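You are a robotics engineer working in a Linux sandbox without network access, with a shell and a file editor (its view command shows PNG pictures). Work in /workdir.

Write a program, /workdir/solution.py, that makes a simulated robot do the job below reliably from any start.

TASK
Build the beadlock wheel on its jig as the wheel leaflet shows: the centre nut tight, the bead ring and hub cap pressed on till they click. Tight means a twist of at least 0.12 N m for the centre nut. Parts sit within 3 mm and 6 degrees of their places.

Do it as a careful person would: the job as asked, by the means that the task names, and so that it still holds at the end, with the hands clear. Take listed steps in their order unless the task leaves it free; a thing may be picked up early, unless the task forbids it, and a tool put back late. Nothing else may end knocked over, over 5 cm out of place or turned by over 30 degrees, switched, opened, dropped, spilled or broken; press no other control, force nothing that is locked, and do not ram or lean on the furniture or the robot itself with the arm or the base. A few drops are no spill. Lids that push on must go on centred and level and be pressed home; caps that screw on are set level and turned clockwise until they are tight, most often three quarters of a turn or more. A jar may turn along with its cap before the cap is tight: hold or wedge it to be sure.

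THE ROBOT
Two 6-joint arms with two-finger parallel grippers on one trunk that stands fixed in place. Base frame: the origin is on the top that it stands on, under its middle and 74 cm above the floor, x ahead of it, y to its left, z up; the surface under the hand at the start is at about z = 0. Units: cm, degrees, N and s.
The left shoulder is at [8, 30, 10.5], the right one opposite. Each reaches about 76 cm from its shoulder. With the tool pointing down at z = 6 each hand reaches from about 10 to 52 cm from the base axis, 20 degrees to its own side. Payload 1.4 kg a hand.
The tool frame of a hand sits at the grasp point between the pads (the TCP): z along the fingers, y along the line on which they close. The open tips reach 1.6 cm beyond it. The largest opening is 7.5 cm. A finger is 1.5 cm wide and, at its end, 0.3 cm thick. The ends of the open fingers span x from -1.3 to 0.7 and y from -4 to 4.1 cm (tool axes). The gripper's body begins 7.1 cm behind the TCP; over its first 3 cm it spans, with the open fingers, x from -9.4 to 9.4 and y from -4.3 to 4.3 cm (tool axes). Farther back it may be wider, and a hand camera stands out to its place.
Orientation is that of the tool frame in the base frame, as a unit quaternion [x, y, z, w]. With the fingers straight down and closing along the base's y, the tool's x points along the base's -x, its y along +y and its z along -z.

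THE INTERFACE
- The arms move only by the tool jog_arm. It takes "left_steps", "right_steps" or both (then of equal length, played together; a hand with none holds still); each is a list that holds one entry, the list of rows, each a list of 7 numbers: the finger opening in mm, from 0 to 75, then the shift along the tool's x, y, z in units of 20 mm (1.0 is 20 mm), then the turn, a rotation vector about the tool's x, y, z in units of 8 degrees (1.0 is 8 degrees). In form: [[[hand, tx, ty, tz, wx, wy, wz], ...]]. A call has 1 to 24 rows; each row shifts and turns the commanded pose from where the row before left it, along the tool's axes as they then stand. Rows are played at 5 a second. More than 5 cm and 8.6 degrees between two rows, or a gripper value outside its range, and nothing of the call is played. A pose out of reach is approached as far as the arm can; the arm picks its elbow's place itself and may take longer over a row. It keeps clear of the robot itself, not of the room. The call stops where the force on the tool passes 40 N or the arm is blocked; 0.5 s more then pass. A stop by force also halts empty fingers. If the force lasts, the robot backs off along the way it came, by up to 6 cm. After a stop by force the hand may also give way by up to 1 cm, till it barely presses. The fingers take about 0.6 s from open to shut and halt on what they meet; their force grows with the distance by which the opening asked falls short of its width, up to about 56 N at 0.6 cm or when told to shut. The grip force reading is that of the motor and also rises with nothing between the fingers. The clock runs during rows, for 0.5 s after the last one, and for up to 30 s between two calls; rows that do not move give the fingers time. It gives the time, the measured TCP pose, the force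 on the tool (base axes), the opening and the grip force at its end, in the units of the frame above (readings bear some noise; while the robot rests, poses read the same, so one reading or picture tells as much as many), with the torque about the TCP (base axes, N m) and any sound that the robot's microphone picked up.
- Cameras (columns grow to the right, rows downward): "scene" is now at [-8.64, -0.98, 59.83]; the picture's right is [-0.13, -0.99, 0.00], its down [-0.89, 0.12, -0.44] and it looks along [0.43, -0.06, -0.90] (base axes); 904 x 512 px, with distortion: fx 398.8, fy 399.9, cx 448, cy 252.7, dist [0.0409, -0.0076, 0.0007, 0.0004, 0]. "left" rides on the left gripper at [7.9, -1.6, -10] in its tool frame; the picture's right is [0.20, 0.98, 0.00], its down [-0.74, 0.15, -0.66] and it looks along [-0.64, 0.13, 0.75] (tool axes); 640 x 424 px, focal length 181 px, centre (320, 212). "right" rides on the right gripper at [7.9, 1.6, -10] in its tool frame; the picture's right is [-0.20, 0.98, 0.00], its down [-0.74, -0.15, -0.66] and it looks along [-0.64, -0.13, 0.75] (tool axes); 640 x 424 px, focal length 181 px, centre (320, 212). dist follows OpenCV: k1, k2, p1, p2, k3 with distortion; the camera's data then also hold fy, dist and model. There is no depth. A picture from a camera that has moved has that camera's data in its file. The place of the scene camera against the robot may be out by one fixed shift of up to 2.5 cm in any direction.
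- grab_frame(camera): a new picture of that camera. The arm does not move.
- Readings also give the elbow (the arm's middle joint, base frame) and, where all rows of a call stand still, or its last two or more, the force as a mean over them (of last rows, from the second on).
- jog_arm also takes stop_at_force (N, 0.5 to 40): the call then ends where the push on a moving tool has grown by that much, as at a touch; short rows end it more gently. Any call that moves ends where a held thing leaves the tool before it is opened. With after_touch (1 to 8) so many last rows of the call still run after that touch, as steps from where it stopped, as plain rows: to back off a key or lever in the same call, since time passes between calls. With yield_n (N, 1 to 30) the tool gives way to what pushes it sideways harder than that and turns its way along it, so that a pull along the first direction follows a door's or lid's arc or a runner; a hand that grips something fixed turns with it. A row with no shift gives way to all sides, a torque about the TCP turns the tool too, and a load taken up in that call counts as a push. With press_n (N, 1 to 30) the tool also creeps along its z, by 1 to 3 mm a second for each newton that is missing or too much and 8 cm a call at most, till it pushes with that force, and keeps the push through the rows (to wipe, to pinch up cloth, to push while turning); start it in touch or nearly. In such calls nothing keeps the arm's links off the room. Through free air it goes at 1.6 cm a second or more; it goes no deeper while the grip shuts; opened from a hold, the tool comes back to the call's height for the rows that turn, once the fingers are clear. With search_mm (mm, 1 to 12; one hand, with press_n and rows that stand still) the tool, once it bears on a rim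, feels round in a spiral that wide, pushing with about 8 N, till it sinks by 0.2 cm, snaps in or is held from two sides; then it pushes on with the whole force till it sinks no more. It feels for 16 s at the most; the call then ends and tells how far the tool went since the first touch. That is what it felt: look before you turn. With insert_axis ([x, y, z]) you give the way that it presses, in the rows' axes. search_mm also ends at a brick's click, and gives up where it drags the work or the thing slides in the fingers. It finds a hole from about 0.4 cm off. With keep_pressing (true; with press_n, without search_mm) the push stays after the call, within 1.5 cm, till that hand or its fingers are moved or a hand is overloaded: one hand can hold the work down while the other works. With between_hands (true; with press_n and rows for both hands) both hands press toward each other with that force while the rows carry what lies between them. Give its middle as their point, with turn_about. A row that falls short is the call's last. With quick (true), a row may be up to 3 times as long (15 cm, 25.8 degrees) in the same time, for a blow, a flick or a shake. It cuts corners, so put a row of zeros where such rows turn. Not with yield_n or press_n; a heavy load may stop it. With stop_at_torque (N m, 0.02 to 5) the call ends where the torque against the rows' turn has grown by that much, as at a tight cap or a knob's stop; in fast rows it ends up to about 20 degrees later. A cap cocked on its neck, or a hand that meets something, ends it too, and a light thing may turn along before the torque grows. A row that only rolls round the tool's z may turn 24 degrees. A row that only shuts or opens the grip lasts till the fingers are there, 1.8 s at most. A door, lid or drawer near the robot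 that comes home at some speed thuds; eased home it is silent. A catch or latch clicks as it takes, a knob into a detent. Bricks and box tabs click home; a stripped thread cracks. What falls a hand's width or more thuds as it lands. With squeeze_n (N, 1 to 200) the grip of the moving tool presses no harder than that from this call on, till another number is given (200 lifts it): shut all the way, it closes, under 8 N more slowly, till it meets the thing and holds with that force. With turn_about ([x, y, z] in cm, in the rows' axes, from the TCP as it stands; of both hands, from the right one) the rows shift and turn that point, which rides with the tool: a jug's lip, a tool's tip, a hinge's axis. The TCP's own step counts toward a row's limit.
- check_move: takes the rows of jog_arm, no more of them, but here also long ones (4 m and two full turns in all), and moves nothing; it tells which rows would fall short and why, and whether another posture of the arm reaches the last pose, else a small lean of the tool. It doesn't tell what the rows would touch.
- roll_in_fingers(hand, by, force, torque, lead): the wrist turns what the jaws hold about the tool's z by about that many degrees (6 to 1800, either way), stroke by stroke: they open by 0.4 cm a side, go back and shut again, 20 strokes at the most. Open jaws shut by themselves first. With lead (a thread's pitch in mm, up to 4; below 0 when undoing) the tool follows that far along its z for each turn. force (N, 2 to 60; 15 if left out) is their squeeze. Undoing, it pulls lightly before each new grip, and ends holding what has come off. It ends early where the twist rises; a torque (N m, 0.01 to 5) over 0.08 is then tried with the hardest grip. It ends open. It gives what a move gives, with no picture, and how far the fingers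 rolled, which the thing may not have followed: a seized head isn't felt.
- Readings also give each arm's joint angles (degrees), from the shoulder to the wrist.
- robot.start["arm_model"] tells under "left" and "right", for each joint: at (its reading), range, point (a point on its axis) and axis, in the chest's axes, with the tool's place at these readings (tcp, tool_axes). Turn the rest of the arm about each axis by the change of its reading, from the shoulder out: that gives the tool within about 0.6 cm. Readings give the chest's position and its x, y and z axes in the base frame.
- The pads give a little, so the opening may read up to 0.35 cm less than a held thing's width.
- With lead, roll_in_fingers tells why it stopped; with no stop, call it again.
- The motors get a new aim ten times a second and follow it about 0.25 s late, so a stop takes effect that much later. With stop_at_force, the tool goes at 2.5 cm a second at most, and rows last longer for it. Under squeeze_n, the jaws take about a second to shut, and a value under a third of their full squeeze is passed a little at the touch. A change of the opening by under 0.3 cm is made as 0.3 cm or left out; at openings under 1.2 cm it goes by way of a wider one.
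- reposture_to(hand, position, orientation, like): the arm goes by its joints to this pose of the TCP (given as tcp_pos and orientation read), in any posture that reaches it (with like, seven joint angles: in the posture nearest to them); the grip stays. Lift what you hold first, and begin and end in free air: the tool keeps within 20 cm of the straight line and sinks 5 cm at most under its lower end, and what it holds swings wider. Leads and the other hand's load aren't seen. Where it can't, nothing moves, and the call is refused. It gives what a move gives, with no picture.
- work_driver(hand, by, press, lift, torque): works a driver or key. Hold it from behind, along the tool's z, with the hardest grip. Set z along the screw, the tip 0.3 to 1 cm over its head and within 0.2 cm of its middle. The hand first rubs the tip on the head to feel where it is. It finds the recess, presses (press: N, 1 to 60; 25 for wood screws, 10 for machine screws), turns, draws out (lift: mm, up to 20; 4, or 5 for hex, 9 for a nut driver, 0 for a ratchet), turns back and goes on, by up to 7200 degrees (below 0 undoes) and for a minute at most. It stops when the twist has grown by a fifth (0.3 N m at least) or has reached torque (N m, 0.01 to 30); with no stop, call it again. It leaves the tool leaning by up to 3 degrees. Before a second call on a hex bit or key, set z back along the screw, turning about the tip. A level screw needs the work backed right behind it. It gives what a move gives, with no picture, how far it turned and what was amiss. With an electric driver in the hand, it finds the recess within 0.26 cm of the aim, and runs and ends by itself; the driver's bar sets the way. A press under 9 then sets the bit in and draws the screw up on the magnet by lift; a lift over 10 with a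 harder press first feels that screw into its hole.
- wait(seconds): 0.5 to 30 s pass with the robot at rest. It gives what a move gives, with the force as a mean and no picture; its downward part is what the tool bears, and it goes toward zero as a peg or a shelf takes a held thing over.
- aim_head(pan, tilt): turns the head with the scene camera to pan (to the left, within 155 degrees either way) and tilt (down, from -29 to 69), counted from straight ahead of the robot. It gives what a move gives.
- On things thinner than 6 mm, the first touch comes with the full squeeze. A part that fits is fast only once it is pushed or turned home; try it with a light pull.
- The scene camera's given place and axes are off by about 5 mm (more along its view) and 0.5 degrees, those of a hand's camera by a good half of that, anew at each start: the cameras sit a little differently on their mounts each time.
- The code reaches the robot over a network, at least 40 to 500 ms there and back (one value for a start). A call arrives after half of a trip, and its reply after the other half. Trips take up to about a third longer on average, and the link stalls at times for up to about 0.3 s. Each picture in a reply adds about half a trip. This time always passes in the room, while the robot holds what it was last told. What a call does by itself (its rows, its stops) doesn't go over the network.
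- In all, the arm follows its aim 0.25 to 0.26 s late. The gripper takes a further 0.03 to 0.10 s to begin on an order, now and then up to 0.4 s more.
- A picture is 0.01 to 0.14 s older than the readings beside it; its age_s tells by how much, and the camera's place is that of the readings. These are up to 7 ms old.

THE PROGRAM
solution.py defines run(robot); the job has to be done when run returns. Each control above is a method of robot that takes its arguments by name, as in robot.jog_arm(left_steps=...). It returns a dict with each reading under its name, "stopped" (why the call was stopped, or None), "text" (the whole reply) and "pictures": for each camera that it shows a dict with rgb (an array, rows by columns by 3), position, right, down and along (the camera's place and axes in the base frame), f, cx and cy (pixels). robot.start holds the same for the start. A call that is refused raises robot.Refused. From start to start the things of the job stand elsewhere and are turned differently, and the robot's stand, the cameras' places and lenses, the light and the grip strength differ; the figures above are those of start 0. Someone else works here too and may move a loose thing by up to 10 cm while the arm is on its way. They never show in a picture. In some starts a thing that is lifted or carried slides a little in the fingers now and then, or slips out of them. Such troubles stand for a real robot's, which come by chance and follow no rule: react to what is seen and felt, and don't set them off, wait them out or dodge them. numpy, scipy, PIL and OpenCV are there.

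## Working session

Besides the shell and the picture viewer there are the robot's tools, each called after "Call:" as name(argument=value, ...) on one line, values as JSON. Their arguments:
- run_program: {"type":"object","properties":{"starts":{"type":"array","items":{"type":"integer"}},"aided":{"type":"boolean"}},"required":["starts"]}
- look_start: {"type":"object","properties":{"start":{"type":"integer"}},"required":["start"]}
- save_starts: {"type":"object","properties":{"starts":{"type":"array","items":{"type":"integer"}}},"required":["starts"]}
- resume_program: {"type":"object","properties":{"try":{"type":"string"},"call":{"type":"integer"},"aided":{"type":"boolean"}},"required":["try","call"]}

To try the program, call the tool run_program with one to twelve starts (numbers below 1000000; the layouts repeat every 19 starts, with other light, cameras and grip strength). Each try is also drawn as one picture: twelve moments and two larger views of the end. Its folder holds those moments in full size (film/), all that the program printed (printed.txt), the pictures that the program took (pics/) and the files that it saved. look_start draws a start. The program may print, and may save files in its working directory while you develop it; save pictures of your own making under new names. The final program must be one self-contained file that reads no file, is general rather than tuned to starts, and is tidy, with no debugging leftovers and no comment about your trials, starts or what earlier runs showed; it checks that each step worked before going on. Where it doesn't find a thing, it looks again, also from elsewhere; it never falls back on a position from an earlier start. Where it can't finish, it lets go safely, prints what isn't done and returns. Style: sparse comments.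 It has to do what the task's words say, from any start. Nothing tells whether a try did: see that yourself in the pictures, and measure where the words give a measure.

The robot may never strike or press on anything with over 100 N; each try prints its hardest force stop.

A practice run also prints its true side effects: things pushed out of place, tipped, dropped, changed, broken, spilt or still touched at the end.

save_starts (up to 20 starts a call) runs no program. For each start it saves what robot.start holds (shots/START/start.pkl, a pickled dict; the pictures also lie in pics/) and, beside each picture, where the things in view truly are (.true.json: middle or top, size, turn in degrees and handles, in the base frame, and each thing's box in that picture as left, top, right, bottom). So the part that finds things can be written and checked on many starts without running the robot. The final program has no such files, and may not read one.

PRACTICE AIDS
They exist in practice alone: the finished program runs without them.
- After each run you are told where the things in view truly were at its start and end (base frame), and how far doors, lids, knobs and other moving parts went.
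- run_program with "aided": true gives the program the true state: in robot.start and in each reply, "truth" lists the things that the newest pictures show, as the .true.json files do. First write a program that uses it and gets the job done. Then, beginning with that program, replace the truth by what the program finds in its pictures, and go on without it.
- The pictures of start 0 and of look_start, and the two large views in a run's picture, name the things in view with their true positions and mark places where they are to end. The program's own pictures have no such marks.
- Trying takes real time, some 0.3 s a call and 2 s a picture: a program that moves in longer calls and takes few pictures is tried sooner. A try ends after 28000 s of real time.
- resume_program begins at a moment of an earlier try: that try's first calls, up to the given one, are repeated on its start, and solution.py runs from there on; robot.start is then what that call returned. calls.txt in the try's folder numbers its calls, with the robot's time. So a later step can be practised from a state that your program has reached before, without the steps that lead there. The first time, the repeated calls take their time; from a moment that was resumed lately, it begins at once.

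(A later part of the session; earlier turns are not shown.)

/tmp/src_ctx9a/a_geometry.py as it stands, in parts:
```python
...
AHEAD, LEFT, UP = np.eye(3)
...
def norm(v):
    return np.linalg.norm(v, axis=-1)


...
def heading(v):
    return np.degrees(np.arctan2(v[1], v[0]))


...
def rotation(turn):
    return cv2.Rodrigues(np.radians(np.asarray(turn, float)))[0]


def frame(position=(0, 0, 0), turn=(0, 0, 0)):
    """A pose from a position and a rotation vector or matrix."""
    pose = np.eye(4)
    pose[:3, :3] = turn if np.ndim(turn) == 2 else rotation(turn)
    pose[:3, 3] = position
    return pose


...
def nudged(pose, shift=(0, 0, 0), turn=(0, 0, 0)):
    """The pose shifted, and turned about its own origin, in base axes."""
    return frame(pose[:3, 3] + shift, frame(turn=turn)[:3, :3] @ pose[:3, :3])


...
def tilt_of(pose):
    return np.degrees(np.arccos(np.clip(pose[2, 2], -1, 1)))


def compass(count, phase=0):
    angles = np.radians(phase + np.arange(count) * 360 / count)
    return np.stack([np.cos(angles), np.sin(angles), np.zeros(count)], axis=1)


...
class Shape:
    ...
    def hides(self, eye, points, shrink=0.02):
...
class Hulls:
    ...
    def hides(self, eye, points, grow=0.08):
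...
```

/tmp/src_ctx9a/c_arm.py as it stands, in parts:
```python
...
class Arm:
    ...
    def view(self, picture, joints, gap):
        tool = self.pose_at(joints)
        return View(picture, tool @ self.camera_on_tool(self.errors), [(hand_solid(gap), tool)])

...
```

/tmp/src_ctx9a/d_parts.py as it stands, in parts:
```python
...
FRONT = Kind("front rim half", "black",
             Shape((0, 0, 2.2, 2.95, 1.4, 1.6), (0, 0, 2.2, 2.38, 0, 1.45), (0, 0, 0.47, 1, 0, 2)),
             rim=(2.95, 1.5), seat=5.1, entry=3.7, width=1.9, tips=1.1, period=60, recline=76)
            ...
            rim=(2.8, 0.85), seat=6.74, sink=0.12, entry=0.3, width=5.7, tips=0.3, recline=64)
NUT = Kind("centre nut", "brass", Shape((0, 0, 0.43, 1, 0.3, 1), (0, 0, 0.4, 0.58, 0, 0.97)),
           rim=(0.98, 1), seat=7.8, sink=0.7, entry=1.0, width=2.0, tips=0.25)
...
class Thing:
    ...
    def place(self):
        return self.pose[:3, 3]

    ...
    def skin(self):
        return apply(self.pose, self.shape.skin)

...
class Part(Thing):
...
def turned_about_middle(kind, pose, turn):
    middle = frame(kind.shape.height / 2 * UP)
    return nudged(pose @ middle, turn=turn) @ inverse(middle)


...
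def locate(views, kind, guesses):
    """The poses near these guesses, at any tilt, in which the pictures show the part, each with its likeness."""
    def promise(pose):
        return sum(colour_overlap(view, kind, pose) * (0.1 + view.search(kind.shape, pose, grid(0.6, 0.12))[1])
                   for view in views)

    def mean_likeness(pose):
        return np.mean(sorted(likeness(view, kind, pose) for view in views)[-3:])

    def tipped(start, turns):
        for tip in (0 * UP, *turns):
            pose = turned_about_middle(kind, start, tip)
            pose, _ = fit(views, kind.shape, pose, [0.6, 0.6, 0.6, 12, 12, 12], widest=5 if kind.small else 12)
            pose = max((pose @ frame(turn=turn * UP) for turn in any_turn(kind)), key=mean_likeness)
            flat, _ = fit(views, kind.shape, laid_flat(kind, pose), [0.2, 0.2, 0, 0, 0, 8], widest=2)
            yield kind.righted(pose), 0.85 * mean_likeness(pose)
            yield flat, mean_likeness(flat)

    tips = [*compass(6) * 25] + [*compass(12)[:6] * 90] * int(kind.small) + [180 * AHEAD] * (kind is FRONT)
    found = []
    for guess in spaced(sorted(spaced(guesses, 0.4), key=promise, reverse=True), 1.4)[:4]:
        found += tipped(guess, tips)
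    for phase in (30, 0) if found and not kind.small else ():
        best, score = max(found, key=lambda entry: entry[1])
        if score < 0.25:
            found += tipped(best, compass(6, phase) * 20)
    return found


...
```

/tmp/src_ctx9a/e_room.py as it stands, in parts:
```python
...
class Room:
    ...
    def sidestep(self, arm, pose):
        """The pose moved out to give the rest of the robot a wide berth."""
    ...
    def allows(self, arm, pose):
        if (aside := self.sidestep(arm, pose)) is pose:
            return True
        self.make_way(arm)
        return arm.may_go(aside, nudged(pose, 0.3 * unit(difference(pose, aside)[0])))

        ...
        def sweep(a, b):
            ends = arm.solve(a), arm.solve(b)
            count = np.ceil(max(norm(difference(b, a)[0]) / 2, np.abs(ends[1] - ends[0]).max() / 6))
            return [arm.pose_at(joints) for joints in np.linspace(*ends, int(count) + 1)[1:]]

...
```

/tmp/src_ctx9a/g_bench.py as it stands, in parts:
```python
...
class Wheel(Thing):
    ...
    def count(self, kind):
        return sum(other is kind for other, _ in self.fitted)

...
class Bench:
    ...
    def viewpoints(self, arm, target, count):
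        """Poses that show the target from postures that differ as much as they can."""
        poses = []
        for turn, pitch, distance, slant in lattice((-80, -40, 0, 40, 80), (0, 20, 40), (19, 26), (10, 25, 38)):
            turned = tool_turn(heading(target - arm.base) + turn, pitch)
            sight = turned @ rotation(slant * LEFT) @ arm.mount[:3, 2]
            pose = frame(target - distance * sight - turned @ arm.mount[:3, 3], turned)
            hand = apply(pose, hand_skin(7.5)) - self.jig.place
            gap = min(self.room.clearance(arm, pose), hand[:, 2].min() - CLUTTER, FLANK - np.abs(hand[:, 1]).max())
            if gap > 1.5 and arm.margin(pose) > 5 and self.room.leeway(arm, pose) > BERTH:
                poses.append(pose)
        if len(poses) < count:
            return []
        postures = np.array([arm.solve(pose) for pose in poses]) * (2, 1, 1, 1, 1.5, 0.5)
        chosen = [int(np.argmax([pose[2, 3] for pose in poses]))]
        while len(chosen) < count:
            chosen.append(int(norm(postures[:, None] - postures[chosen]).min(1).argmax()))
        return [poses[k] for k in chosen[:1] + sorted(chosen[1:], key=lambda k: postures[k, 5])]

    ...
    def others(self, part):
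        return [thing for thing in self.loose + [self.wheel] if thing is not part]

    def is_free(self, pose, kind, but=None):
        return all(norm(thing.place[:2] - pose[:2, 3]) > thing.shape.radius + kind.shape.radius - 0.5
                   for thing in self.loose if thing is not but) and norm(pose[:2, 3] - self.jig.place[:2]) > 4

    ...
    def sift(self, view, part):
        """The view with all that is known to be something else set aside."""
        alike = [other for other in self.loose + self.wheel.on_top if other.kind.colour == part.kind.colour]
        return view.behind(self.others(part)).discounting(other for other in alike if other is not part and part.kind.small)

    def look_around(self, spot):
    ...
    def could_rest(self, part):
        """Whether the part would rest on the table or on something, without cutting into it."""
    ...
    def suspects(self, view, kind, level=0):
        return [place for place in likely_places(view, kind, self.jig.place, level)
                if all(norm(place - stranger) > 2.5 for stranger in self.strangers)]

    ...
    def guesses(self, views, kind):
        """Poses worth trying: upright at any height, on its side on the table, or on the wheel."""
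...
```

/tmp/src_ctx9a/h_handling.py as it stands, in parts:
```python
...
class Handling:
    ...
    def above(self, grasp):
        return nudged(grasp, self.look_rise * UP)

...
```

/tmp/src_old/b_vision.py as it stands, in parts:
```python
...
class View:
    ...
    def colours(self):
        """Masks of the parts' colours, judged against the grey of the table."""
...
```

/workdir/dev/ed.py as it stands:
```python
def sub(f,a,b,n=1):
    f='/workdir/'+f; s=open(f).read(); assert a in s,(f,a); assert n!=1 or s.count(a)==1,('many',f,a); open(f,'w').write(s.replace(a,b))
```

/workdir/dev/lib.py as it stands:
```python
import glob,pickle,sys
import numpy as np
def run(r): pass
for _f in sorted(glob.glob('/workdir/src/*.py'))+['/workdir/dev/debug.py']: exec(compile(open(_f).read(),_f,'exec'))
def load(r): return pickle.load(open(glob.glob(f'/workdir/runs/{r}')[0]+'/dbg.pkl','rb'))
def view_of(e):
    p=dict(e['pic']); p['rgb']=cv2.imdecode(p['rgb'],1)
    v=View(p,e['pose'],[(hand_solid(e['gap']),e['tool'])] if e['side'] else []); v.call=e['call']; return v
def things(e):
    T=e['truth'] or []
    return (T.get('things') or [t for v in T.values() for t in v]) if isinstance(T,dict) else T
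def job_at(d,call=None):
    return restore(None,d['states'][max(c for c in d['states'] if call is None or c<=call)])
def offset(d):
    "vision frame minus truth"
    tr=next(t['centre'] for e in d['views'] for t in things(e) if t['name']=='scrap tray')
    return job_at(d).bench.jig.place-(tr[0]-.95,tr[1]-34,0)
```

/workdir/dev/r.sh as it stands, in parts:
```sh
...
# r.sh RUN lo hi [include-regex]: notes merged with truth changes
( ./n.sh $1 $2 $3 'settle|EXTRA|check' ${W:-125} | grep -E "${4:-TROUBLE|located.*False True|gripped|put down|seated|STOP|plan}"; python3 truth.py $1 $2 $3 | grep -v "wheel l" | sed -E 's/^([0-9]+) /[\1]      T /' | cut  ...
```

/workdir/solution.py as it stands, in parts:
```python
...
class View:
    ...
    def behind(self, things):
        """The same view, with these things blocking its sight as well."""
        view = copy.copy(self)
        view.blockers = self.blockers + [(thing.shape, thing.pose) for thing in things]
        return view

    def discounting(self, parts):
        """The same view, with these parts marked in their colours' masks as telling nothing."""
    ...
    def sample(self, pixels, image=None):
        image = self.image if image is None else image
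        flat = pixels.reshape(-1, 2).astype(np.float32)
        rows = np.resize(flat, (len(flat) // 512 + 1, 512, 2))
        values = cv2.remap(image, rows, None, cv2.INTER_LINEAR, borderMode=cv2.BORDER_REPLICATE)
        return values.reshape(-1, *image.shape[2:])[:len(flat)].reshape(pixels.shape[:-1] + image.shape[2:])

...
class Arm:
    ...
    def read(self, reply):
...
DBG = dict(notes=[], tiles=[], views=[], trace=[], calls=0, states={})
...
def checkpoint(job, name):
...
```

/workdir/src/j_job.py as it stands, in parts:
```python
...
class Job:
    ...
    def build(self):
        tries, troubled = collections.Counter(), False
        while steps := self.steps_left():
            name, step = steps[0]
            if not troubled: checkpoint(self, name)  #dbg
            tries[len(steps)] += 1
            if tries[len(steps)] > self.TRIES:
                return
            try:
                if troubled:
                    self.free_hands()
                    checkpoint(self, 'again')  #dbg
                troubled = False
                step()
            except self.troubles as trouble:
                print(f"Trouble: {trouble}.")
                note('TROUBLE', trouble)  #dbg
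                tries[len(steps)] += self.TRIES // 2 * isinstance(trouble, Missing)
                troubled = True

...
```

View /workdir/v/a.png

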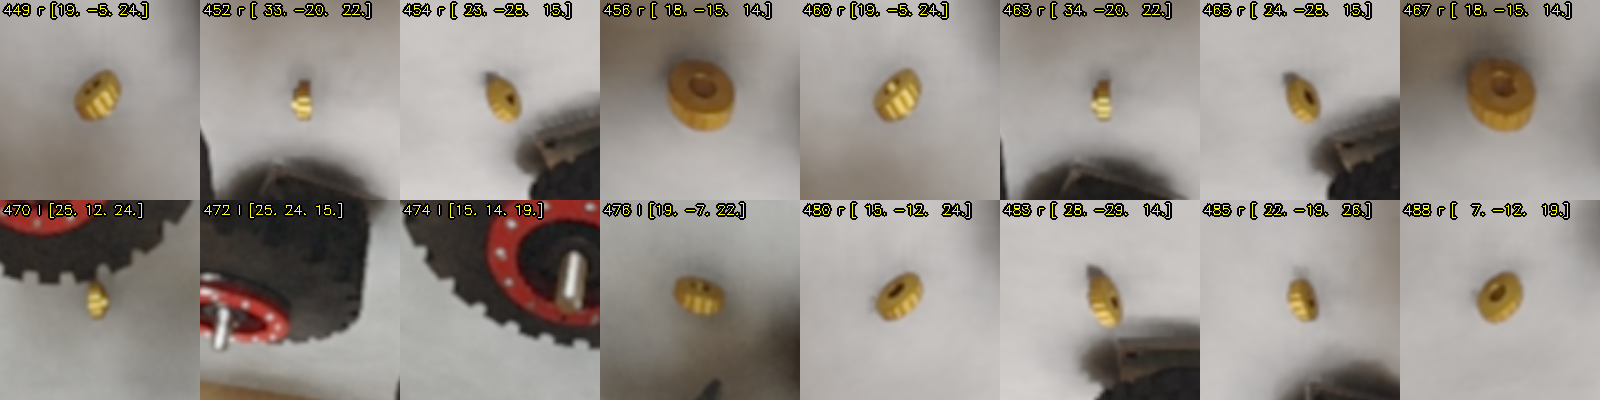

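```bash
cd /workdir/dev; cat > t2.py <<'E'
from lib import *
d=load('047_start54'); off=offset(d)
for c in (415,456,467):
    b=job_at(d,c-1).bench; part=next(t for t in b.room.things if getattr(t,'lost',0)); b.room.things.remove(part)
    E=[e for e in d['views'] if e['call']<=c][-4:]; V=[b.sift(view_of(e),part) for e in E]; k=part.kind
    raw=[p for v in V for l in (0,0.8) for p in b.suspects(v,k,l)]; print(c,np.array(raw).round(1).tolist())
    G=b.guesses(V,k); print(len(G),[g[:3,3].round(1).tolist() for g in G if g[2,3]<3])
    F=sorted(locate(V,k,G),key=lambda e:-e[1])
    for p,s in F[:5]: print('  ',Part(k,p).middle,round(tilt_of(p)),round(s,2),b.could_rest(Part(k,p)))
E
python3 t2.py | cut -c1-600
```

```text
415 [[27.4, 4.3, 0.0], [25.1, 1.2, 0.0], [65.6, 4.1, 0.0], [27.1, 4.4, 0.8], [64.0, 4.2, 0.8], [66.8, -2.1, 0.0], [58.0, -17.8, 0.0], [2.1, -49.5, 0.0], [65.0, -1.3, 0.8], [56.5, -16.3, 0.8], [3.1, -46.6, 0.8], [61.0, -16.4, 0.0], [73.0, 0.6, 0.0], [59.0, -15.1, 0.8], [70.4, 1.1, 0.8], [27.8, -3.5, 0.0], [27.9, 3.2, 0.0], [30.2, 33.1, 0.0], [58.1, -12.3, 0.0], [57.5, 36.2, 0.0], [62.7, 37.1, 0.0], [66.1, 6.6, 0.0], [27.4, -3.4, 0.8], [27.5, 3.1, 0.8], [29.8, 32.0, 0.8], [56.7, -11.9, 0.8], [56.1, 35.0, 0.8], [61.1, 35.9, 0.8], [64.4, 6.4, 0.8]]
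193 [[27.4, 4.3, 0.0], [25.1, 1.2, 0.0], [26.4, 4.6, 2.4], [2.1, -49.5, 0.0], [27.8, -3.5, 0.0], [27.9, 3.2, 0.0], [30.2, 33.1, 0.0], [27.4, -3.4, 0.8], [27.5, 3.1, 0.8], [27.0, -3.3, 1.6], [27.1, 3.0, 1.6], [26.6, -3.2, 2.4], [26.7, 2.8, 2.4]]
   [25.37  2.61  5.09] 27 0.05 True
   [25.34  2.36  5.06] 34 0.04 False
   [25.53  2.54  4.93] 19 0.04 True
   [25.59  2.51  4.92] 22 0.04 True
   [25.61  4.97  4.97] 40 0.03 True
456 [[27.1, 4.7, 0.0], [29.1, -7.3, 0.0], [55.4, 36.6, 0.0], [57.6, -11.5, 0.0], [26.8, 4.4, 0.8], [28.7, -7.2, 0.8], [54.1, 35.2, 0.8], [56.3, -11.2, 0.8], [55.0, -8.1, 0.0], [28.8, -6.9, 0.0], [60.4, 15.0, 0.0], [54.2, -8.5, 0.8], [29.0, -7.3, 0.8], [59.4, 13.7, 0.8], [29.1, -6.4, 0.0], [62.0, -3.1, 0.0], [76.8, 32.3, 0.0], [28.8, -7.6, 0.8], [59.8, -4.5, 0.8], [73.8, 28.9, 0.8], [29.3, -7.0, 0.0], [64.6, -8.4, 0.0], [28.6, -7.5, 0.8], [61.8, -8.8, 0.8], [80.0, 20.2, 0.8]]
172 [[27.1, 4.7, 0.0], [29.1, -7.3, 0.0], [26.2, 3.7, 2.4], [28.8, -6.9, 0.0], [29.1, -6.4, 0.0], [29.3, -7.0, 0.0]]
   [28.92 -7.43  1.  ] 90 0.16 True
   [29.18 -7.16  0.5 ] 0 0.15 True
   [28.98 -7.31  0.58] 86 0.15 False
   [28.93 -7.33  0.99] 90 0.15 True
   [28.95 -7.38  0.78] 93 0.14 True
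467 [[26.9, 4.6, 0.0], [29.1, -7.3, 0.0], [56.0, 37.1, 0.0], [56.4, 35.4, 0.0], [57.5, -11.4, 0.0], [26.7, 4.3, 0.8], [28.7, -7.2, 0.8], [54.7, 35.7, 0.8], [55.1, 34.0, 0.8], [56.2, -11.2, 0.8], [55.0, -8.0, 0.0], [28.8, -6.9, 0.0], [60.3, 15.1, 0.0], [54.3, -8.5, 0.8], [29.0, -7.4, 0.8], [59.4, 13.8, 0.8], [29.1, -6.3, 0.0], [62.0, -2.9, 0.0], [28.8, -7.6, 0.8], [59.9, -4.3, 0.8], [29.2, -7.0, 0.0], [64.8, -8.4, 0.0], [28.6, -7.5, 0.8], [62.0, -8.7, 0.8], [79.1, 20.0, 0.8]]
174 [[26.9, 4.6, 0.0], [29.1, -7.3, 0.0], [26.2, 3.7, 2.4], [28.8, -6.9, 0.0], [29.1, -6.3, 0.0], [29.2, -7.0, 0.0]]
   [29.16 -7.15  0.5 ] 0 0.14 True
   [28.96 -7.32  0.99] 90 0.14 True
   [29.   -7.31  0.72] 94 0.14 False
   [28.97 -7.33  0.61] 87 0.13 False
   [29.17 -7.17  0.5 ] 0 0.13 True
```

```bash
cd /workdir/dev; (timeout 560 python3 ident.py '04[2-7]*' 'centre' 4 > /tmp/old.txt 2>&1 &) ; sleep 3; cat > t.py <<'E'
from ed import sub
D='src/d_parts.py'
sub(D,'''            pose = turned_about_middle(kind, start, tip)
''','''            pose = turned_about_middle(kind, start, tip)
            pose = nudged(pose, max(-Part(kind, pose).skin[:, 2].min(), 0) * kind.small * UP)
''')
sub(D,'''    tips = [*compass(6) * 25] + [*compass(12)[:6] * 90] * int(kind.small) + [180 * AHEAD] * (kind is FRONT)
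''','''    sideways = compass(12)[:12 if kind is NUT else 6 * kind.small]
    tips = [*compass(6) * 25, *sideways * 90] + [180 * AHEAD] * (kind is FRONT)
''')
E
python3 t.py; timeout 560 python3 ident.py '04[2-7]*' 'centre' 4 > /tmp/new.txt 2>&1; paste -d'|' <(sed 's/False True//; s/centre nut//' /tmp/old.txt | tr -s ' ') <(sed -E 's/False True//; s/centre nut//; s/.*(OK|no ) /\1/' /tmp/new.txt| tr -s ' ')
```

```text
start42 412 truth [25.7 -4.9 7. ] 0 OK [25.89 -4.89 7. ] 8.13 0.37 perched 0 18|OK [25.89 -4.89 7. ] 8.13 0.37 perched 0 24
start43 498 truth [32.3 -3.7 0.5] 0 OK [32.08 -4.15 0.5 ] 0.00 0.49 perched 0 17|OK [32.07 -4.14 0.5 ] 0.00 0.48 perched 0 24
start45 324 truth [28.5 -0.9 7. ] 0 OK [28.52 -0.8 6.96] 7.84 0.31 perched 0 19|OK [28.52 -0.8 6.96] 7.84 0.31 perched 0 25
start48 366 truth [30.6 -0.9 7.7] 101 OK [30.51 -0.85 7.81] 93.73 0.11 perched 0.11 18|OK [30.51 -0.85 7.81] 93.73 0.11 perched 0.11 24
start48 376 truth [30.6 -0.9 7.7] 101 OK [30.72 -0.95 7.8 ] 93.16 0.17 perched 0.17 18|OK [30.72 -0.95 7.8 ] 93.16 0.17 perched 0.17 24
start48 386 truth [30.6 -0.9 7.7] 101 OK [29.89 -0.81 8.53] 89.21 0.10 perched 0.1 19|OK [29.89 -0.81 8.53] 89.21 0.10 perched 0.1 24
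start48 396 truth [30.6 -0.9 7.7] 101 no nothing perched 0.08 16|no nothing perched 0.08 21
start50 197 truth [12.6 1. 2. ] 79 no nothing perched 0 4|no nothing perched 0 5
start50 209 truth [12.6 1. 2. ] 79 no nothing perched 0 12|no nothing perched 0 19
start50 221 truth [12.6 1. 2. ] 79 no nothing perched 0 5|no nothing perched 0 8
start50 231 truth [12.6 1. 2. ] 79 no nothing perched 0 5|no nothing perched 0 8
start51 184 truth [ 21.2 -15.3 0.5] 180 OK [ 21.36 -15.36 0.5 ] 180.00 0.32 perched 0 11|OK [ 21.37 -15.35 0.5 ] 180.00 0.32 perched 0 14
start52 230 truth [18.5 14.9 2. ] 128 no nothing perched 0 11|no nothing perched 0 14
start52 241 truth [18.5 14.9 2. ] 128 no nothing perched 0 15|no nothing perched 0 20
start52 249 truth [18.5 14.9 2. ] 128 no nothing perched 0 1|no nothing perched 0 0
start52 261 truth [18.5 14.9 2. ] 128 no nothing perched 0 10|no nothing perched 0 13
start50 211 truth [23.7 -1. 1. ] 90 OK [23.49 -0.96 0.99] 90.00 0.26 perched 0 4|OK [23.65 -0.89 0.99] 90.00 0.37 perched 0 5
start50 240 truth [14.2 4.5 0.5] 0 OK [14.05 4.36 0.5 ] 0.00 0.49 perched 0 7|OK [14.05 4.36 0.5 ] 0.00 0.49 perched 0 10
start51 256 truth [ 17.3 -13.2 0.5] 180 OK [ 17.39 -13.23 0.5 ] 180.00 0.35 perched 0 13|OK [ 17.39 -13.24 0.5 ] 180.00 0.35 perched 0 19
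start52 180 truth [17.3 14.5 0.5] 0 OK [17.22 14.37 0.5 ] 0.00 0.52 perched 0 12|OK [17.21 14.39 0.5 ] 0.00 0.52 perched 0 18
start54 415 truth [27.3 -2.7 1. ] 90 no nothing perched 0.01 15|no nothing perched 0.01 22
start54 425 truth [27.3 -2.7 1. ] 90 no nothing perched 0.01 16|no nothing perched 0.01 24
start54 435 truth [27.3 -2.7 1. ] 90 OK [27.18 -2.85 1. ] 90.00 0.21 perched 0 16|OK [27.44 -2.81 1. ] 90.00 0.22 perched 0 23
start54 462 truth [27.6 -3.9 1. ] 90 no nothing perched 0.05 14|OK [27.74 -3.98 0.99] 90.00 0.18 perched 0 22
start56 386 truth [15. -1.6 0.5] 0 OK [15.01 -1.27 0.5 ] 0.00 0.45 perched 0 19|OK [15.01 -1.28 0.5 ] 0.00 0.45 perched 0 26
start57 428 truth [19.9 -2.4 0.5] 0 OK [19.86 -2.21 0.5 ] 0.00 0.52 perched 0 16|OK [19.86 -2.21 0.5 ] 0.00 0.52 perched 0 22
start54 415 truth [27.3 -2.7 1. ] 90 no nothing perched 0 17|no nothing perched 0 23
start54 425 truth [27.3 -2.7 1. ] 90 no nothing perched 0.01 21|no nothing perched 0.01 22
start54 435 truth [27.3 -2.7 1. ] 90 OK [27.24 -2.85 1. ] 90.00 0.20 perched 0 17|OK [27.43 -2.82 1. ] 90.00 0.23 perched 0 19
start54 456 truth [29. -7.2 1. ] 90 no nothing perched 0.07 16|OK [28.95 -7.18 1. ] 90.00 0.37 perched 0 19
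```

```bash
cd /workdir/dev; cat > t.py <<'E'
from ed import sub
B='src/g_bench.py'
sub(B,'''            sight = turned @ rotation(slant * LEFT) @ arm.mount[:3, 2]
            pose = frame(target - distance * sight - turned @ arm.mount[:3, 3], turned)
''','''            eye = target - distance * turned @ rotation(slant * LEFT) @ arm.mount[:3, 2]
            if norm((target - self.wheel.place)[:2]) > 6.5 and self.wheel.hides(eye, np.array([target + UP]))[0]:
                continue
            pose = frame(eye - turned @ arm.mount[:3, 3], turned)
''')
E
python3 t.py; (timeout 570 python3 ident.py '04[2-7]*' 'hub|brass' 3 > /tmp/new.txt 2>&1 &); timeout 500 python3 mock.py 2>&1 | tail -19 | cut -c1-150; sleep 200;  sed -E 's/False True//; s/perched.*//' /tmp/new.txt | tr -s ' '
```

```text
0 lr re:l-0 br:r-0 br:r8 br:l-0 br:r-0 in:l-8L2.1 ty:l-0 fr:l-0 be:l16 ce:r8 hu:r8 904 5 8
1 r re:r-0 br:r-0 br:r-0 br:r-0 br:r-0 in:r-0 ty:r-0 fr:r-0 be:r-0 ce:r-0 hu:r-0 741 1 4
2 lr re:r-0 br:l-0 br:r-0 br:l-0 br:l-0 in:l-0 ty:l-0 fr:l8 be:r8 ce:l-0 hu:r8 924 2 8
3 lr re:l8 br:l-0 br:r-0 br:r8 br:l16 in:l-0 ty:l-0 fr:l-8L3.2 be:l-8 ce:l8 hu:r8 854 5 8
4 lr re:r-0L4.3 br:r-0 br:r-0 br:l-0 br:l-0 in:l-8L2.3 ty:l-0 fr:r-0 be:l-0 ce:r-0 hu:r-0 826 6 8
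5 lr re:l-8L2.2 br:r-0 br:r-0 br:l-0 br:r-0 in:l-8L1.1 ty:l-0 fr:l-0 be:r-0 ce:r-0 hu:l-0 944 14 9
6 lr re:l-0 br:r-0 br:r-0 br:r-0 br:r-8 in:l-0 ty:l-0 fr:r8 be:r-0 ce:r-0 hu:r-16L3.9 1014 18 10
7 lr re:l-0 br:l-0 br:r-0 br:r8 br:l-0 in:l-0 ty:l-0 fr:l16 be:r8 ce:r8 hu:r8 840 1 8
8 lr re:l-0 br:l16 br:l-8L3.7 br:r-0 br:r8 in:l-0 ty:l-0 fr:l-16 be:r8 ce:l-0 hu:l-0 887 4 10
9 lr re:r-0 br:r-0 br:r8 br:l8 br:r-0 in:l-0 ty:l-0 fr:r8 be:l-0 ce:r8 hu:r8 955 0 8
10 lr re:r-0 br:r-32c9L1.7 br:r-0 br:r-0 br:r-0 in:l-0 ty:l-0 fr:l8 be:r-0 ce:l-8 hu:r8 946 6 9
11 r re:r-16c5L3.3 br:r-0 br:r-0 br:r-0 br:r-0 in:r-0 ty:r-0 fr:r-8 be:r-0 ce:r-0 hu:r-0 778 8 6
12 lr re:r-0 br:r-8L3.5 br:r-0 br:r-0 br:r-0 in:l8 ty:l8 fr:r-0 be:r-0 ce:r-0 hu:r-0 855 8 10
13 lr re:l-0 br:l-0 br:l-0 br:r-0L2.5 br:r-0 in:l-0 ty:l-0 fr:l8L4.3 be:r-0 ce:r-0 hu:r-0L4.3 833 12 8
14 lr re:l-8L2.8 br:r-0 br:r8 br:r8 br:r-0 in:r-0 ty:l-0 fr:l-8 be:r8 ce:l-0 hu:r8 956 4 9
15 lr re:l-0 br:l-0 br:r-0 br:l-0 br:r8 in:r-0 ty:l-0 fr:l-0 be:r8 ce:l-0 hu:l8 906 0 9
16 lr re:l-0 br:r-0 br:r-0 br:r8 br:l-0 in:l-16c7L0.3 ty:l-0 fr:l-8c5L1.9 be:l-0 ce:r8 hu:l-0 936 13 9
17 lr re:r16 br:r-0 br:r8 br:l-0 br:l-0 in:l-0 ty:l-0 fr:r8 be:l-0L4.0 ce:l-0 hu:l-0 828 4 7
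18 lr re:r8 br:r-0 br:r8 br:r-0 br:r-0 in:l-0 ty:l-0 fr:l8 be:r8 ce:l-16c8L1.3 hu:r8 919 12 8
start42 588 truth [ 17.7 -10.6 0.6] 180 OK hub cap [ 17.77 -10.59 0.55] 180.00 0.18 
start42 609 truth [ 17.7 -10.6 0.6] 180 no nothing 
start42 619 truth [ 17.7 -10.6 0.6] 180 no nothing 
start43 656 truth [33.2 0.3 0.6] 0 OK hub cap [33.07 0.06 0.55] 0.00 0.31 
start45 510 truth [30.6 3.5 8.9] 32 OK hub cap [30.65 3.36 8.8 ] 21.00 0.11 
start45 520 truth [30.6 3.5 8.9] 32 no nothing 
start45 528 truth [30.6 3.5 8.9] 32 no nothing 
start46 92 truth [33. -2.6 1.1] 0 OK brass weight [32.97 -2.61 1.07] 0.00 0.46 
start50 316 truth [51.1 2.8 0.7] 90 no nothing 
start50 327 truth [51.1 2.8 0.7] 90 OK hub cap [51.15 3.09 0.73] 90.00 0.50 
start50 351 truth [23.3 2.5 0.6] 180 OK hub cap [23.4 2.49 0.55] 180.00 0.53 
start51 403 truth [16.1 12.2 0.7] 90 OK hub cap [16.14 12.34 0.75] 90.00 0.27 
start51 444 truth [ 23. -18.1 0.6] 180 OK hub cap [ 23.11 -18.31 0.55] 180.00 0.42 
start51 456 truth [ 23. -18.1 0.6] 180 no nothing 
start52 339 truth [29.4 4.3 3.3] 180 OK hub cap [29.47 4.24 3.05] 173.99 0.33 
start54 125 truth [16.5 6. 0.6] 90 OK brass weight [16.53 6.05 0.6 ] 90.00 0.31 
start55 459 truth [16.7 -1.5 0.6] 0 OK hub cap [16.83 -1.53 0.55] 0.00 0.53 
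start56 95 truth [33. -3.3 0.6] 90 OK brass weight [32.98 -3.44 0.6 ] 90.00 0.42 
start56 558 truth [ 37.6 -18.5 0.6] 0 OK hub cap [ 37.19 -18.79 0.55] 0.00 0.57 
start57 95 truth [ 23.1 -11. 0.6] 90 OK brass weight [ 22.99 -10.89 0.6 ] 90.00 0.40 
start57 597 truth [32.6 1.2 7. ] 0 OK hub cap [32.55 1.18 7.01] 0.97 0.33 
start59 98 truth [26.3 -5.8 0.6] 90 OK brass weight [26.68 -5.82 0.6 ] 90.00 0.39 
start59 544 truth [ 28.6 -12.8 0.6] 0 OK hub cap [ 29.26 -12.77 0.55] 0.00 0.55 
start60 97 truth [ 24.9 -11.7 1.1] 0 OK brass weight [ 25.27 -11.7 1.07] 0.00 0.44 
```

```bash
cd /workdir; ./build.sh final; for f in src/*.py; do grep -nv '#dbg$' $f | awk -v f=$f '{l=$0; sub(/^[0-9]+:/,"",l); if (length(l)>120) print f": "$0}'; done; cat > dev/unused.py <<'E'
import ast,collections,re
s=open('/workdir/solution.py').read(); t=ast.parse(s)
names=collections.Counter(re.findall(r'\w+',s))
for n in ast.walk(t):
    if isinstance(n,(ast.FunctionDef,ast.ClassDef)) and names[n.name]<2: print('unused',n.name)
    if isinstance(n,ast.Name) and isinstance(n.ctx,ast.Store) and names[n.id]<2: print('unused var',n.id)
    if isinstance(n,ast.Attribute) and isinstance(n.ctx,ast.Store) and names[n.attr]<2: print('unused attr',n.attr)
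    if isinstance(n,ast.alias) and names[(n.asname or n.name)]<2: print('unused import',n.name)
    if isinstance(n,ast.FunctionDef):
        st={x.id for x in ast.walk(n) if isinstance(x,ast.Name) and isinstance(x.ctx,ast.Store)}|{a.arg for a in n.args.args}
        ld={x.id for x in ast.walk(n) if isinstance(x,ast.Name) and isinstance(x.ctx,ast.Load)}
        if st-ld-{'_','self'}: print(n.name,st-ld-{'_','self'})
print(re.findall(r'.*\b(?:DBG|note|tile|keep|trace|checkpoint)\(.*',s))
E
python3 dev/unused.py; cat src/f_calibration.py
```

```text
1998 solution.py
src/a_geometry.py: 124:        self.skin = np.vstack([compass(int(8 + 8 * radius)) * radius + (x, y, z) for x, y, bore, outer, *ends in self.tubes
src/c_arm.py: 112:    ERROR_SPREAD = np.array([1, 1, 1, 2.5, 2.5, 2.5, 0.01, 0.02, 0.07, 0.1, 0.15, 0.01, 0.04, 0.04, 0.05, 0.2, 0.2, 0.2])
src/d_parts.py: 188:    response = (response + 0.1) * cv2.filter2D(inside * view.sample(pixels, view.colours[kind.colour]), -1, band / band.sum())
src/e_room.py: 129:        poses = [start, *sweep(start, out), *(self.sidestep(arm, pose) for pose in sweep(out, back)), *sweep(back, goal)]
src/g_bench.py: 191:            if likely > max(0.25, score + 0.1) and norm(other[:3, 3] - part.place) < 14 and self.is_free(other, kind, part):
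src/g_bench.py: 208:        return view.behind(self.others(part)).discounting(other for other in alike if other is not part and part.kind.small)
src/g_bench.py: 225:        if part.place[0] > self.jig.place[0] + 23 or any(norm(part.middle - other.middle) < 1.1 for other in self.loose):
src/h_handling.py: 71:            seats = [nudged(seat, turn=(heading(seat[:, 3]) + turn - facing) * UP) for seat in seats for turn in (0, 180)]
src/h_handling.py: 106:                    if total < least and self.room.allows(arm, poses[k]) and self.room.allows(arm, self.above(poses[k])):
src/j_job.py: 21:            steps += [(f"fit the {kind.name}", functools.partial(self.fit, kind))] * (kind.count - self.bench.wheel.count(kind))
build {'name'}
['                    tangents.append(np.tile(UP, (len(heights), 1)))', '                tangents.append(np.tile(unit(b - a), (len(points[-1]), 1)))', '        weights = np.triu(np.tile([0, 1.4, 1.0, 0.45, 0.4, 0.8], (6, 1))) * 0.0981', '    wave = np.tile(np.exp(6j * np.radians(heading(spokes.T))), 7)']


# ---------------------------------------------------------------- finding the jig, and calibrating on it

def find_disc(view):
    """Where the jig's green disc stands, or None."""
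    red, green, blue = np.moveaxis(view.image, 2, 0)
    mask = (green > 1.15 * red) & (green > 1.3 * blue) & (green > 25)
    _, _, stats, centres = cv2.connectedComponentsWithStats(mask.astype(np.uint8))
    for area, centre in sorted(zip(stats[1:, cv2.CC_STAT_AREA], centres[1:].tolist()), reverse=True)[:3]:
        place = view.on_level(centre, 1.7)
        if area > 60 and 7 < area * view.pixel_size(place) ** 2 < 45:
            return place * (1, 1, 0)
    return None


def find_screws(view, jig, reach=1.0):
    """The pixels of the jig's screws that show, by their numbers."""
    half = int(reach / 0.05)
    ticks = np.arange(-half - 11, half + 12) * 0.05
    patch = lattice(ticks, ticks, [0]).reshape(len(ticks), len(ticks), 3)
    template = cv2.GaussianBlur((norm(patch) > 0.37).astype(np.float32)[half:-half, half:-half], (0, 0), 1)
    found = {}
    for number, screw in enumerate(apply(jig, SCREWS)):
        match = cv2.matchTemplate(view.sample(view.project(screw + patch)).mean(2), template, cv2.TM_CCOEFF_NORMED)
        i, j = np.unravel_index(match.argmax(), match.shape)
        if match[i, j] > 0.8 and 0 < min(i, j) and max(i, j) < 2 * half:
            peak = [(a - c) / (2 * (a - 2 * b + c)) for a, b, c in (match[i - 1:i + 2, j], match[i, j - 1:j + 2])]
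            spot = screw + 0.05 * np.array([i - half + peak[0], j - half + peak[1], 0])
            if view.shows(spot + compass(8) * 0.45).all():
                found[number] = view.project(spot)
    return found


def find_jig(view):
    place = find_disc(view)
    if place is None:
        return None
    poses = [view.search(JIG, frame(place, yaw * UP), grid(0.8, 0.1)) for yaw in range(-90, 90, 3)]
    pose, score = max(poses, key=lambda found: found[1])
    return pose if score > 0.2 else None


def calibrate_mount(arm, pictures):
    """Sets the camera's place on the hand by the outline of the open fingers."""
    backdrop = np.sort([picture["rgb"] for picture in pictures], axis=0)[len(pictures) // 2:].mean(0)
    view = View(dict(pictures[0], rgb=backdrop), arm.mount, [(Hulls(lattice((-9, 3), (-9, 9), (-9, -4))), frame())])
    pieces = finger_pieces(arm.gap)
    tries = [view.search(Hulls(*pieces[:2]), frame(depth * unit(view.eye)), grid(1.2, 0.06))
             for depth in np.arange(-0.75, 0.8, 0.3)]
    pose, _ = max(tries, key=lambda found: found[1])
    pose, score = fit([view], Hulls(*pieces), pose, [0.3, 0.3, 0.3, 0.1, 0.1, 0.1], frame())
    note('mount', arm.side, *difference(pose, frame()), score)  #dbg
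    tile(view, [(Hulls(*pieces), pose)], 'mount')  #dbg
    if score > 0.3:
        arm.mount = inverse(pose) @ arm.mount


class Calibration:
    """Fits the arms' errors and the jig's pose to the pixels of its screws."""

    def __init__(self, arms, jig):
        self.arms, self.jig, self.guess = arms, jig, jig.pose
        self.prior = np.concatenate([np.zeros(6)] + [Arm.USUAL_ERRORS] * len(arms))
        self.spread = np.concatenate([[1.5, 1.5, 0.2, 1, 1, 3]] + [Arm.ERROR_SPREAD] * len(arms))
        self.values = self.prior.copy()
        self.sightings = []

    def jig_pose(self, values):
        return nudged(self.guess, values[:3], values[3:6])

    def add(self, arm, snapshot):
        view = arm.view(*snapshot)
        place = find_disc(view)
        screws = {} if place is None else find_screws(view, frame(place, self.jig.pose[:3, :3]))
        if len(screws) >= 2:
            self.sightings.append((arm, snapshot[1], view, screws))
            self.fit()
        return len(screws) >= 2

    def linearise(self, arm, joints, view, screws):
        def pixels(values):
            view.pose = arm.kinematics.pose(arm.bent(joints, values[6:])) @ arm.camera_on_tool(values[6:])
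            return view.project(apply(self.jig_pose(values), SCREWS[list(screws)])).ravel()

        size = len(arm.errors)
        columns = np.r_[:6, 6 + size * self.arms.index(arm) + np.arange(size)]
        values = self.values[columns]
        expected = pixels(values)
        slopes = np.array([pixels(values + step) - expected for step in np.eye(len(values)) * 1e-3]).T / 1e-3
        noise = 0.12 ** 2 * np.eye(len(expected)) + 0.06 ** 2 * slopes[:, 6:12] @ slopes[:, 6:12].T
        whiten = np.linalg.inv(np.linalg.cholesky(noise))
        return columns, whiten @ slopes, whiten @ (np.ravel(list(screws.values())) - expected)

    def fit(self):
        for tolerance in (1e3, 10, 3):
            stiffness, pull = np.diag(self.spread ** -2.0), (self.prior - self.values) / self.spread ** 2
            rms = []  #dbg
            for sighting in self.sightings:
                columns, slopes, misses = self.linearise(*sighting)
                weight = 1 / (1 + (misses ** 2).mean() / tolerance ** 2)
                rms.append(np.sqrt((misses ** 2).mean()))  #dbg
                stiffness[np.ix_(columns, columns)] += weight * slopes.T @ slopes
                pull[columns] += weight * slopes.T @ misses
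            self.values += np.linalg.solve(stiffness, pull)
        self.rms, self.stiffness = np.array(rms), stiffness  #dbg
        seen = self.jig_pose(self.values)
        self.jig.pose = frame(seen[:3, 3] * (1, 1, 0), heading(seen[:, 0]) * UP)
        for arm, errors in zip(self.arms, self.values[6:].reshape(len(self.arms), -1)):
            arm.errors, arm.stance = errors.copy(), self.jig.pose @ inverse(seen)
```

```bash
cd /workdir; sed -n 120,128p src/a_geometry.py; cat > dev/t.py <<'E'
from ed import sub
sub('src/c_arm.py','''    ERROR_SPREAD = np.array([1, 1, 1, 2.5, 2.5, 2.5, 0.01, 0.02, 0.07, 0.1, 0.15, 0.01, 0.04, 0.04, 0.05, 0.2, 0.2, 0.2])''',
'''    ERROR_SPREAD = np.array([1, 1, 1, 2.5, 2.5, 2.5, 0.01, 0.02, 0.07, 0.1, 0.15, 0.01,
                             0.04, 0.04, 0.05, 0.2, 0.2, 0.2])''')
sub('src/d_parts.py','''    response = (response + 0.1) * cv2.filter2D(inside * view.sample(pixels, view.colours[kind.colour]), -1, band / band.sum())''',
'''    coloured = inside * view.sample(pixels, view.colours[kind.colour])
    response = (response + 0.1) * cv2.filter2D(coloured, -1, band / band.sum())''')
sub('src/e_room.py','''        poses = [start, *sweep(start, out), *(self.sidestep(arm, pose) for pose in sweep(out, back)), *sweep(back, goal)]''',
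'''        across = [self.sidestep(arm, pose) for pose in sweep(out, back)]
        poses = [start, *sweep(start, out), *across, *sweep(back, goal)]''')
B='src/g_bench.py'
sub(B,'''            if likely > max(0.25, score + 0.1) and norm(other[:3, 3] - part.place) < 14 and self.is_free(other, kind, part):''',
'''            near = norm(other[:3, 3] - part.place) < 14
            if likely > max(0.25, score + 0.1) and near and self.is_free(other, kind, part):''')
sub(B,'''        alike = [other for other in self.loose + self.wheel.on_top if other.kind.colour == part.kind.colour]
        return view.behind(self.others(part)).discounting(other for other in alike if other is not part and part.kind.small)''',
'''        alike = [other for other in self.loose + self.wheel.on_top
                 if other is not part and other.kind.colour == part.kind.colour]
        return view.behind(self.others(part)).discounting(alike if part.kind.small else [])''')
sub(B,'''        if part.place[0] > self.jig.place[0] + 23 or any(norm(part.middle - other.middle) < 1.1 for other in self.loose):
            return False
        if any(norm(part.middle - arm.base) < 10 for arm in self.room.arms):
''','''        if part.place[0] > self.jig.place[0] + 23 or any(norm(part.middle - arm.base) < 10 for arm in self.room.arms):
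            return False
        if any(norm(part.middle - other.middle) < 1.1 for other in self.loose):
''')
H='src/h_handling.py'
sub(H,'''            seats = [nudged(seat, turn=(heading(seat[:, 3]) + turn - facing) * UP) for seat in seats for turn in (0, 180)]''',
'''            seats = [nudged(seat, turn=(heading(seat[:, 3]) + turn - facing) * UP)
                     for seat in seats for turn in (0, 180)]''')
sub(H,'''total < least and self.room.allows(arm, poses[k]) and self.room.allows(arm, self.above(poses[k])):''','''total < least and all(self.room.allows(arm, pose) for pose in (poses[k], self.above(poses[k]))):''')
J='src/j_job.py'
sub(J,'''            steps += [(f"fit the {kind.name}", functools.partial(self.fit, kind))] * (kind.count - self.bench.wheel.count(kind))''',
'''            lacking = kind.count - self.bench.wheel.count(kind)
            steps += [(f"fit the {kind.name}", functools.partial(self.fit, kind))] * lacking''')
sub(J,'''            name, step = steps[0]
            if not troubled: checkpoint(self, name)  #dbg''','''            _, step = steps[0]
            if not troubled: checkpoint(self, steps[0][0])  #dbg''')
import re
f='/workdir/src/a_geometry.py'; s=open(f).read()
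s=s.replace('''radius + (x, y, z) for x, y, bore, outer, *ends in self.tubes\n''','''radius + (x, y, z)\n                               for x, y, bore, outer, *ends in self.tubes\n'''); open(f,'w').write(s)
E
cd dev; python3 t.py; cd ..; ./build.sh final; awk 'length>120' solution.py; python3 dev/unused.py | head -3 | cut -c1-100; ./build.sh dev; rm -rf /tmp/src_ctx9a; cp -r src /tmp/src_ctx9a
```

```text
    def __init__(self, *tubes):
        self.tubes = np.array(tubes, float)
        self.radius = (norm(self.tubes[:, :2]) + self.tubes[:, 3]).max()
        self.height = self.tubes[:, 5].max()
        self.skin = np.vstack([compass(int(8 + 8 * radius)) * radius + (x, y, z) for x, y, bore, outer, *ends in self.tubes
                               for z in ends for radius in np.arange(outer, bore, -0.9)])

    def shifted(self, shift):
        x, y, z = shift
2006 solution.py
['                    tangents.append(np.tile(UP, (len(heights), 1)))', '                tangents.ap
2123 solution.py
```

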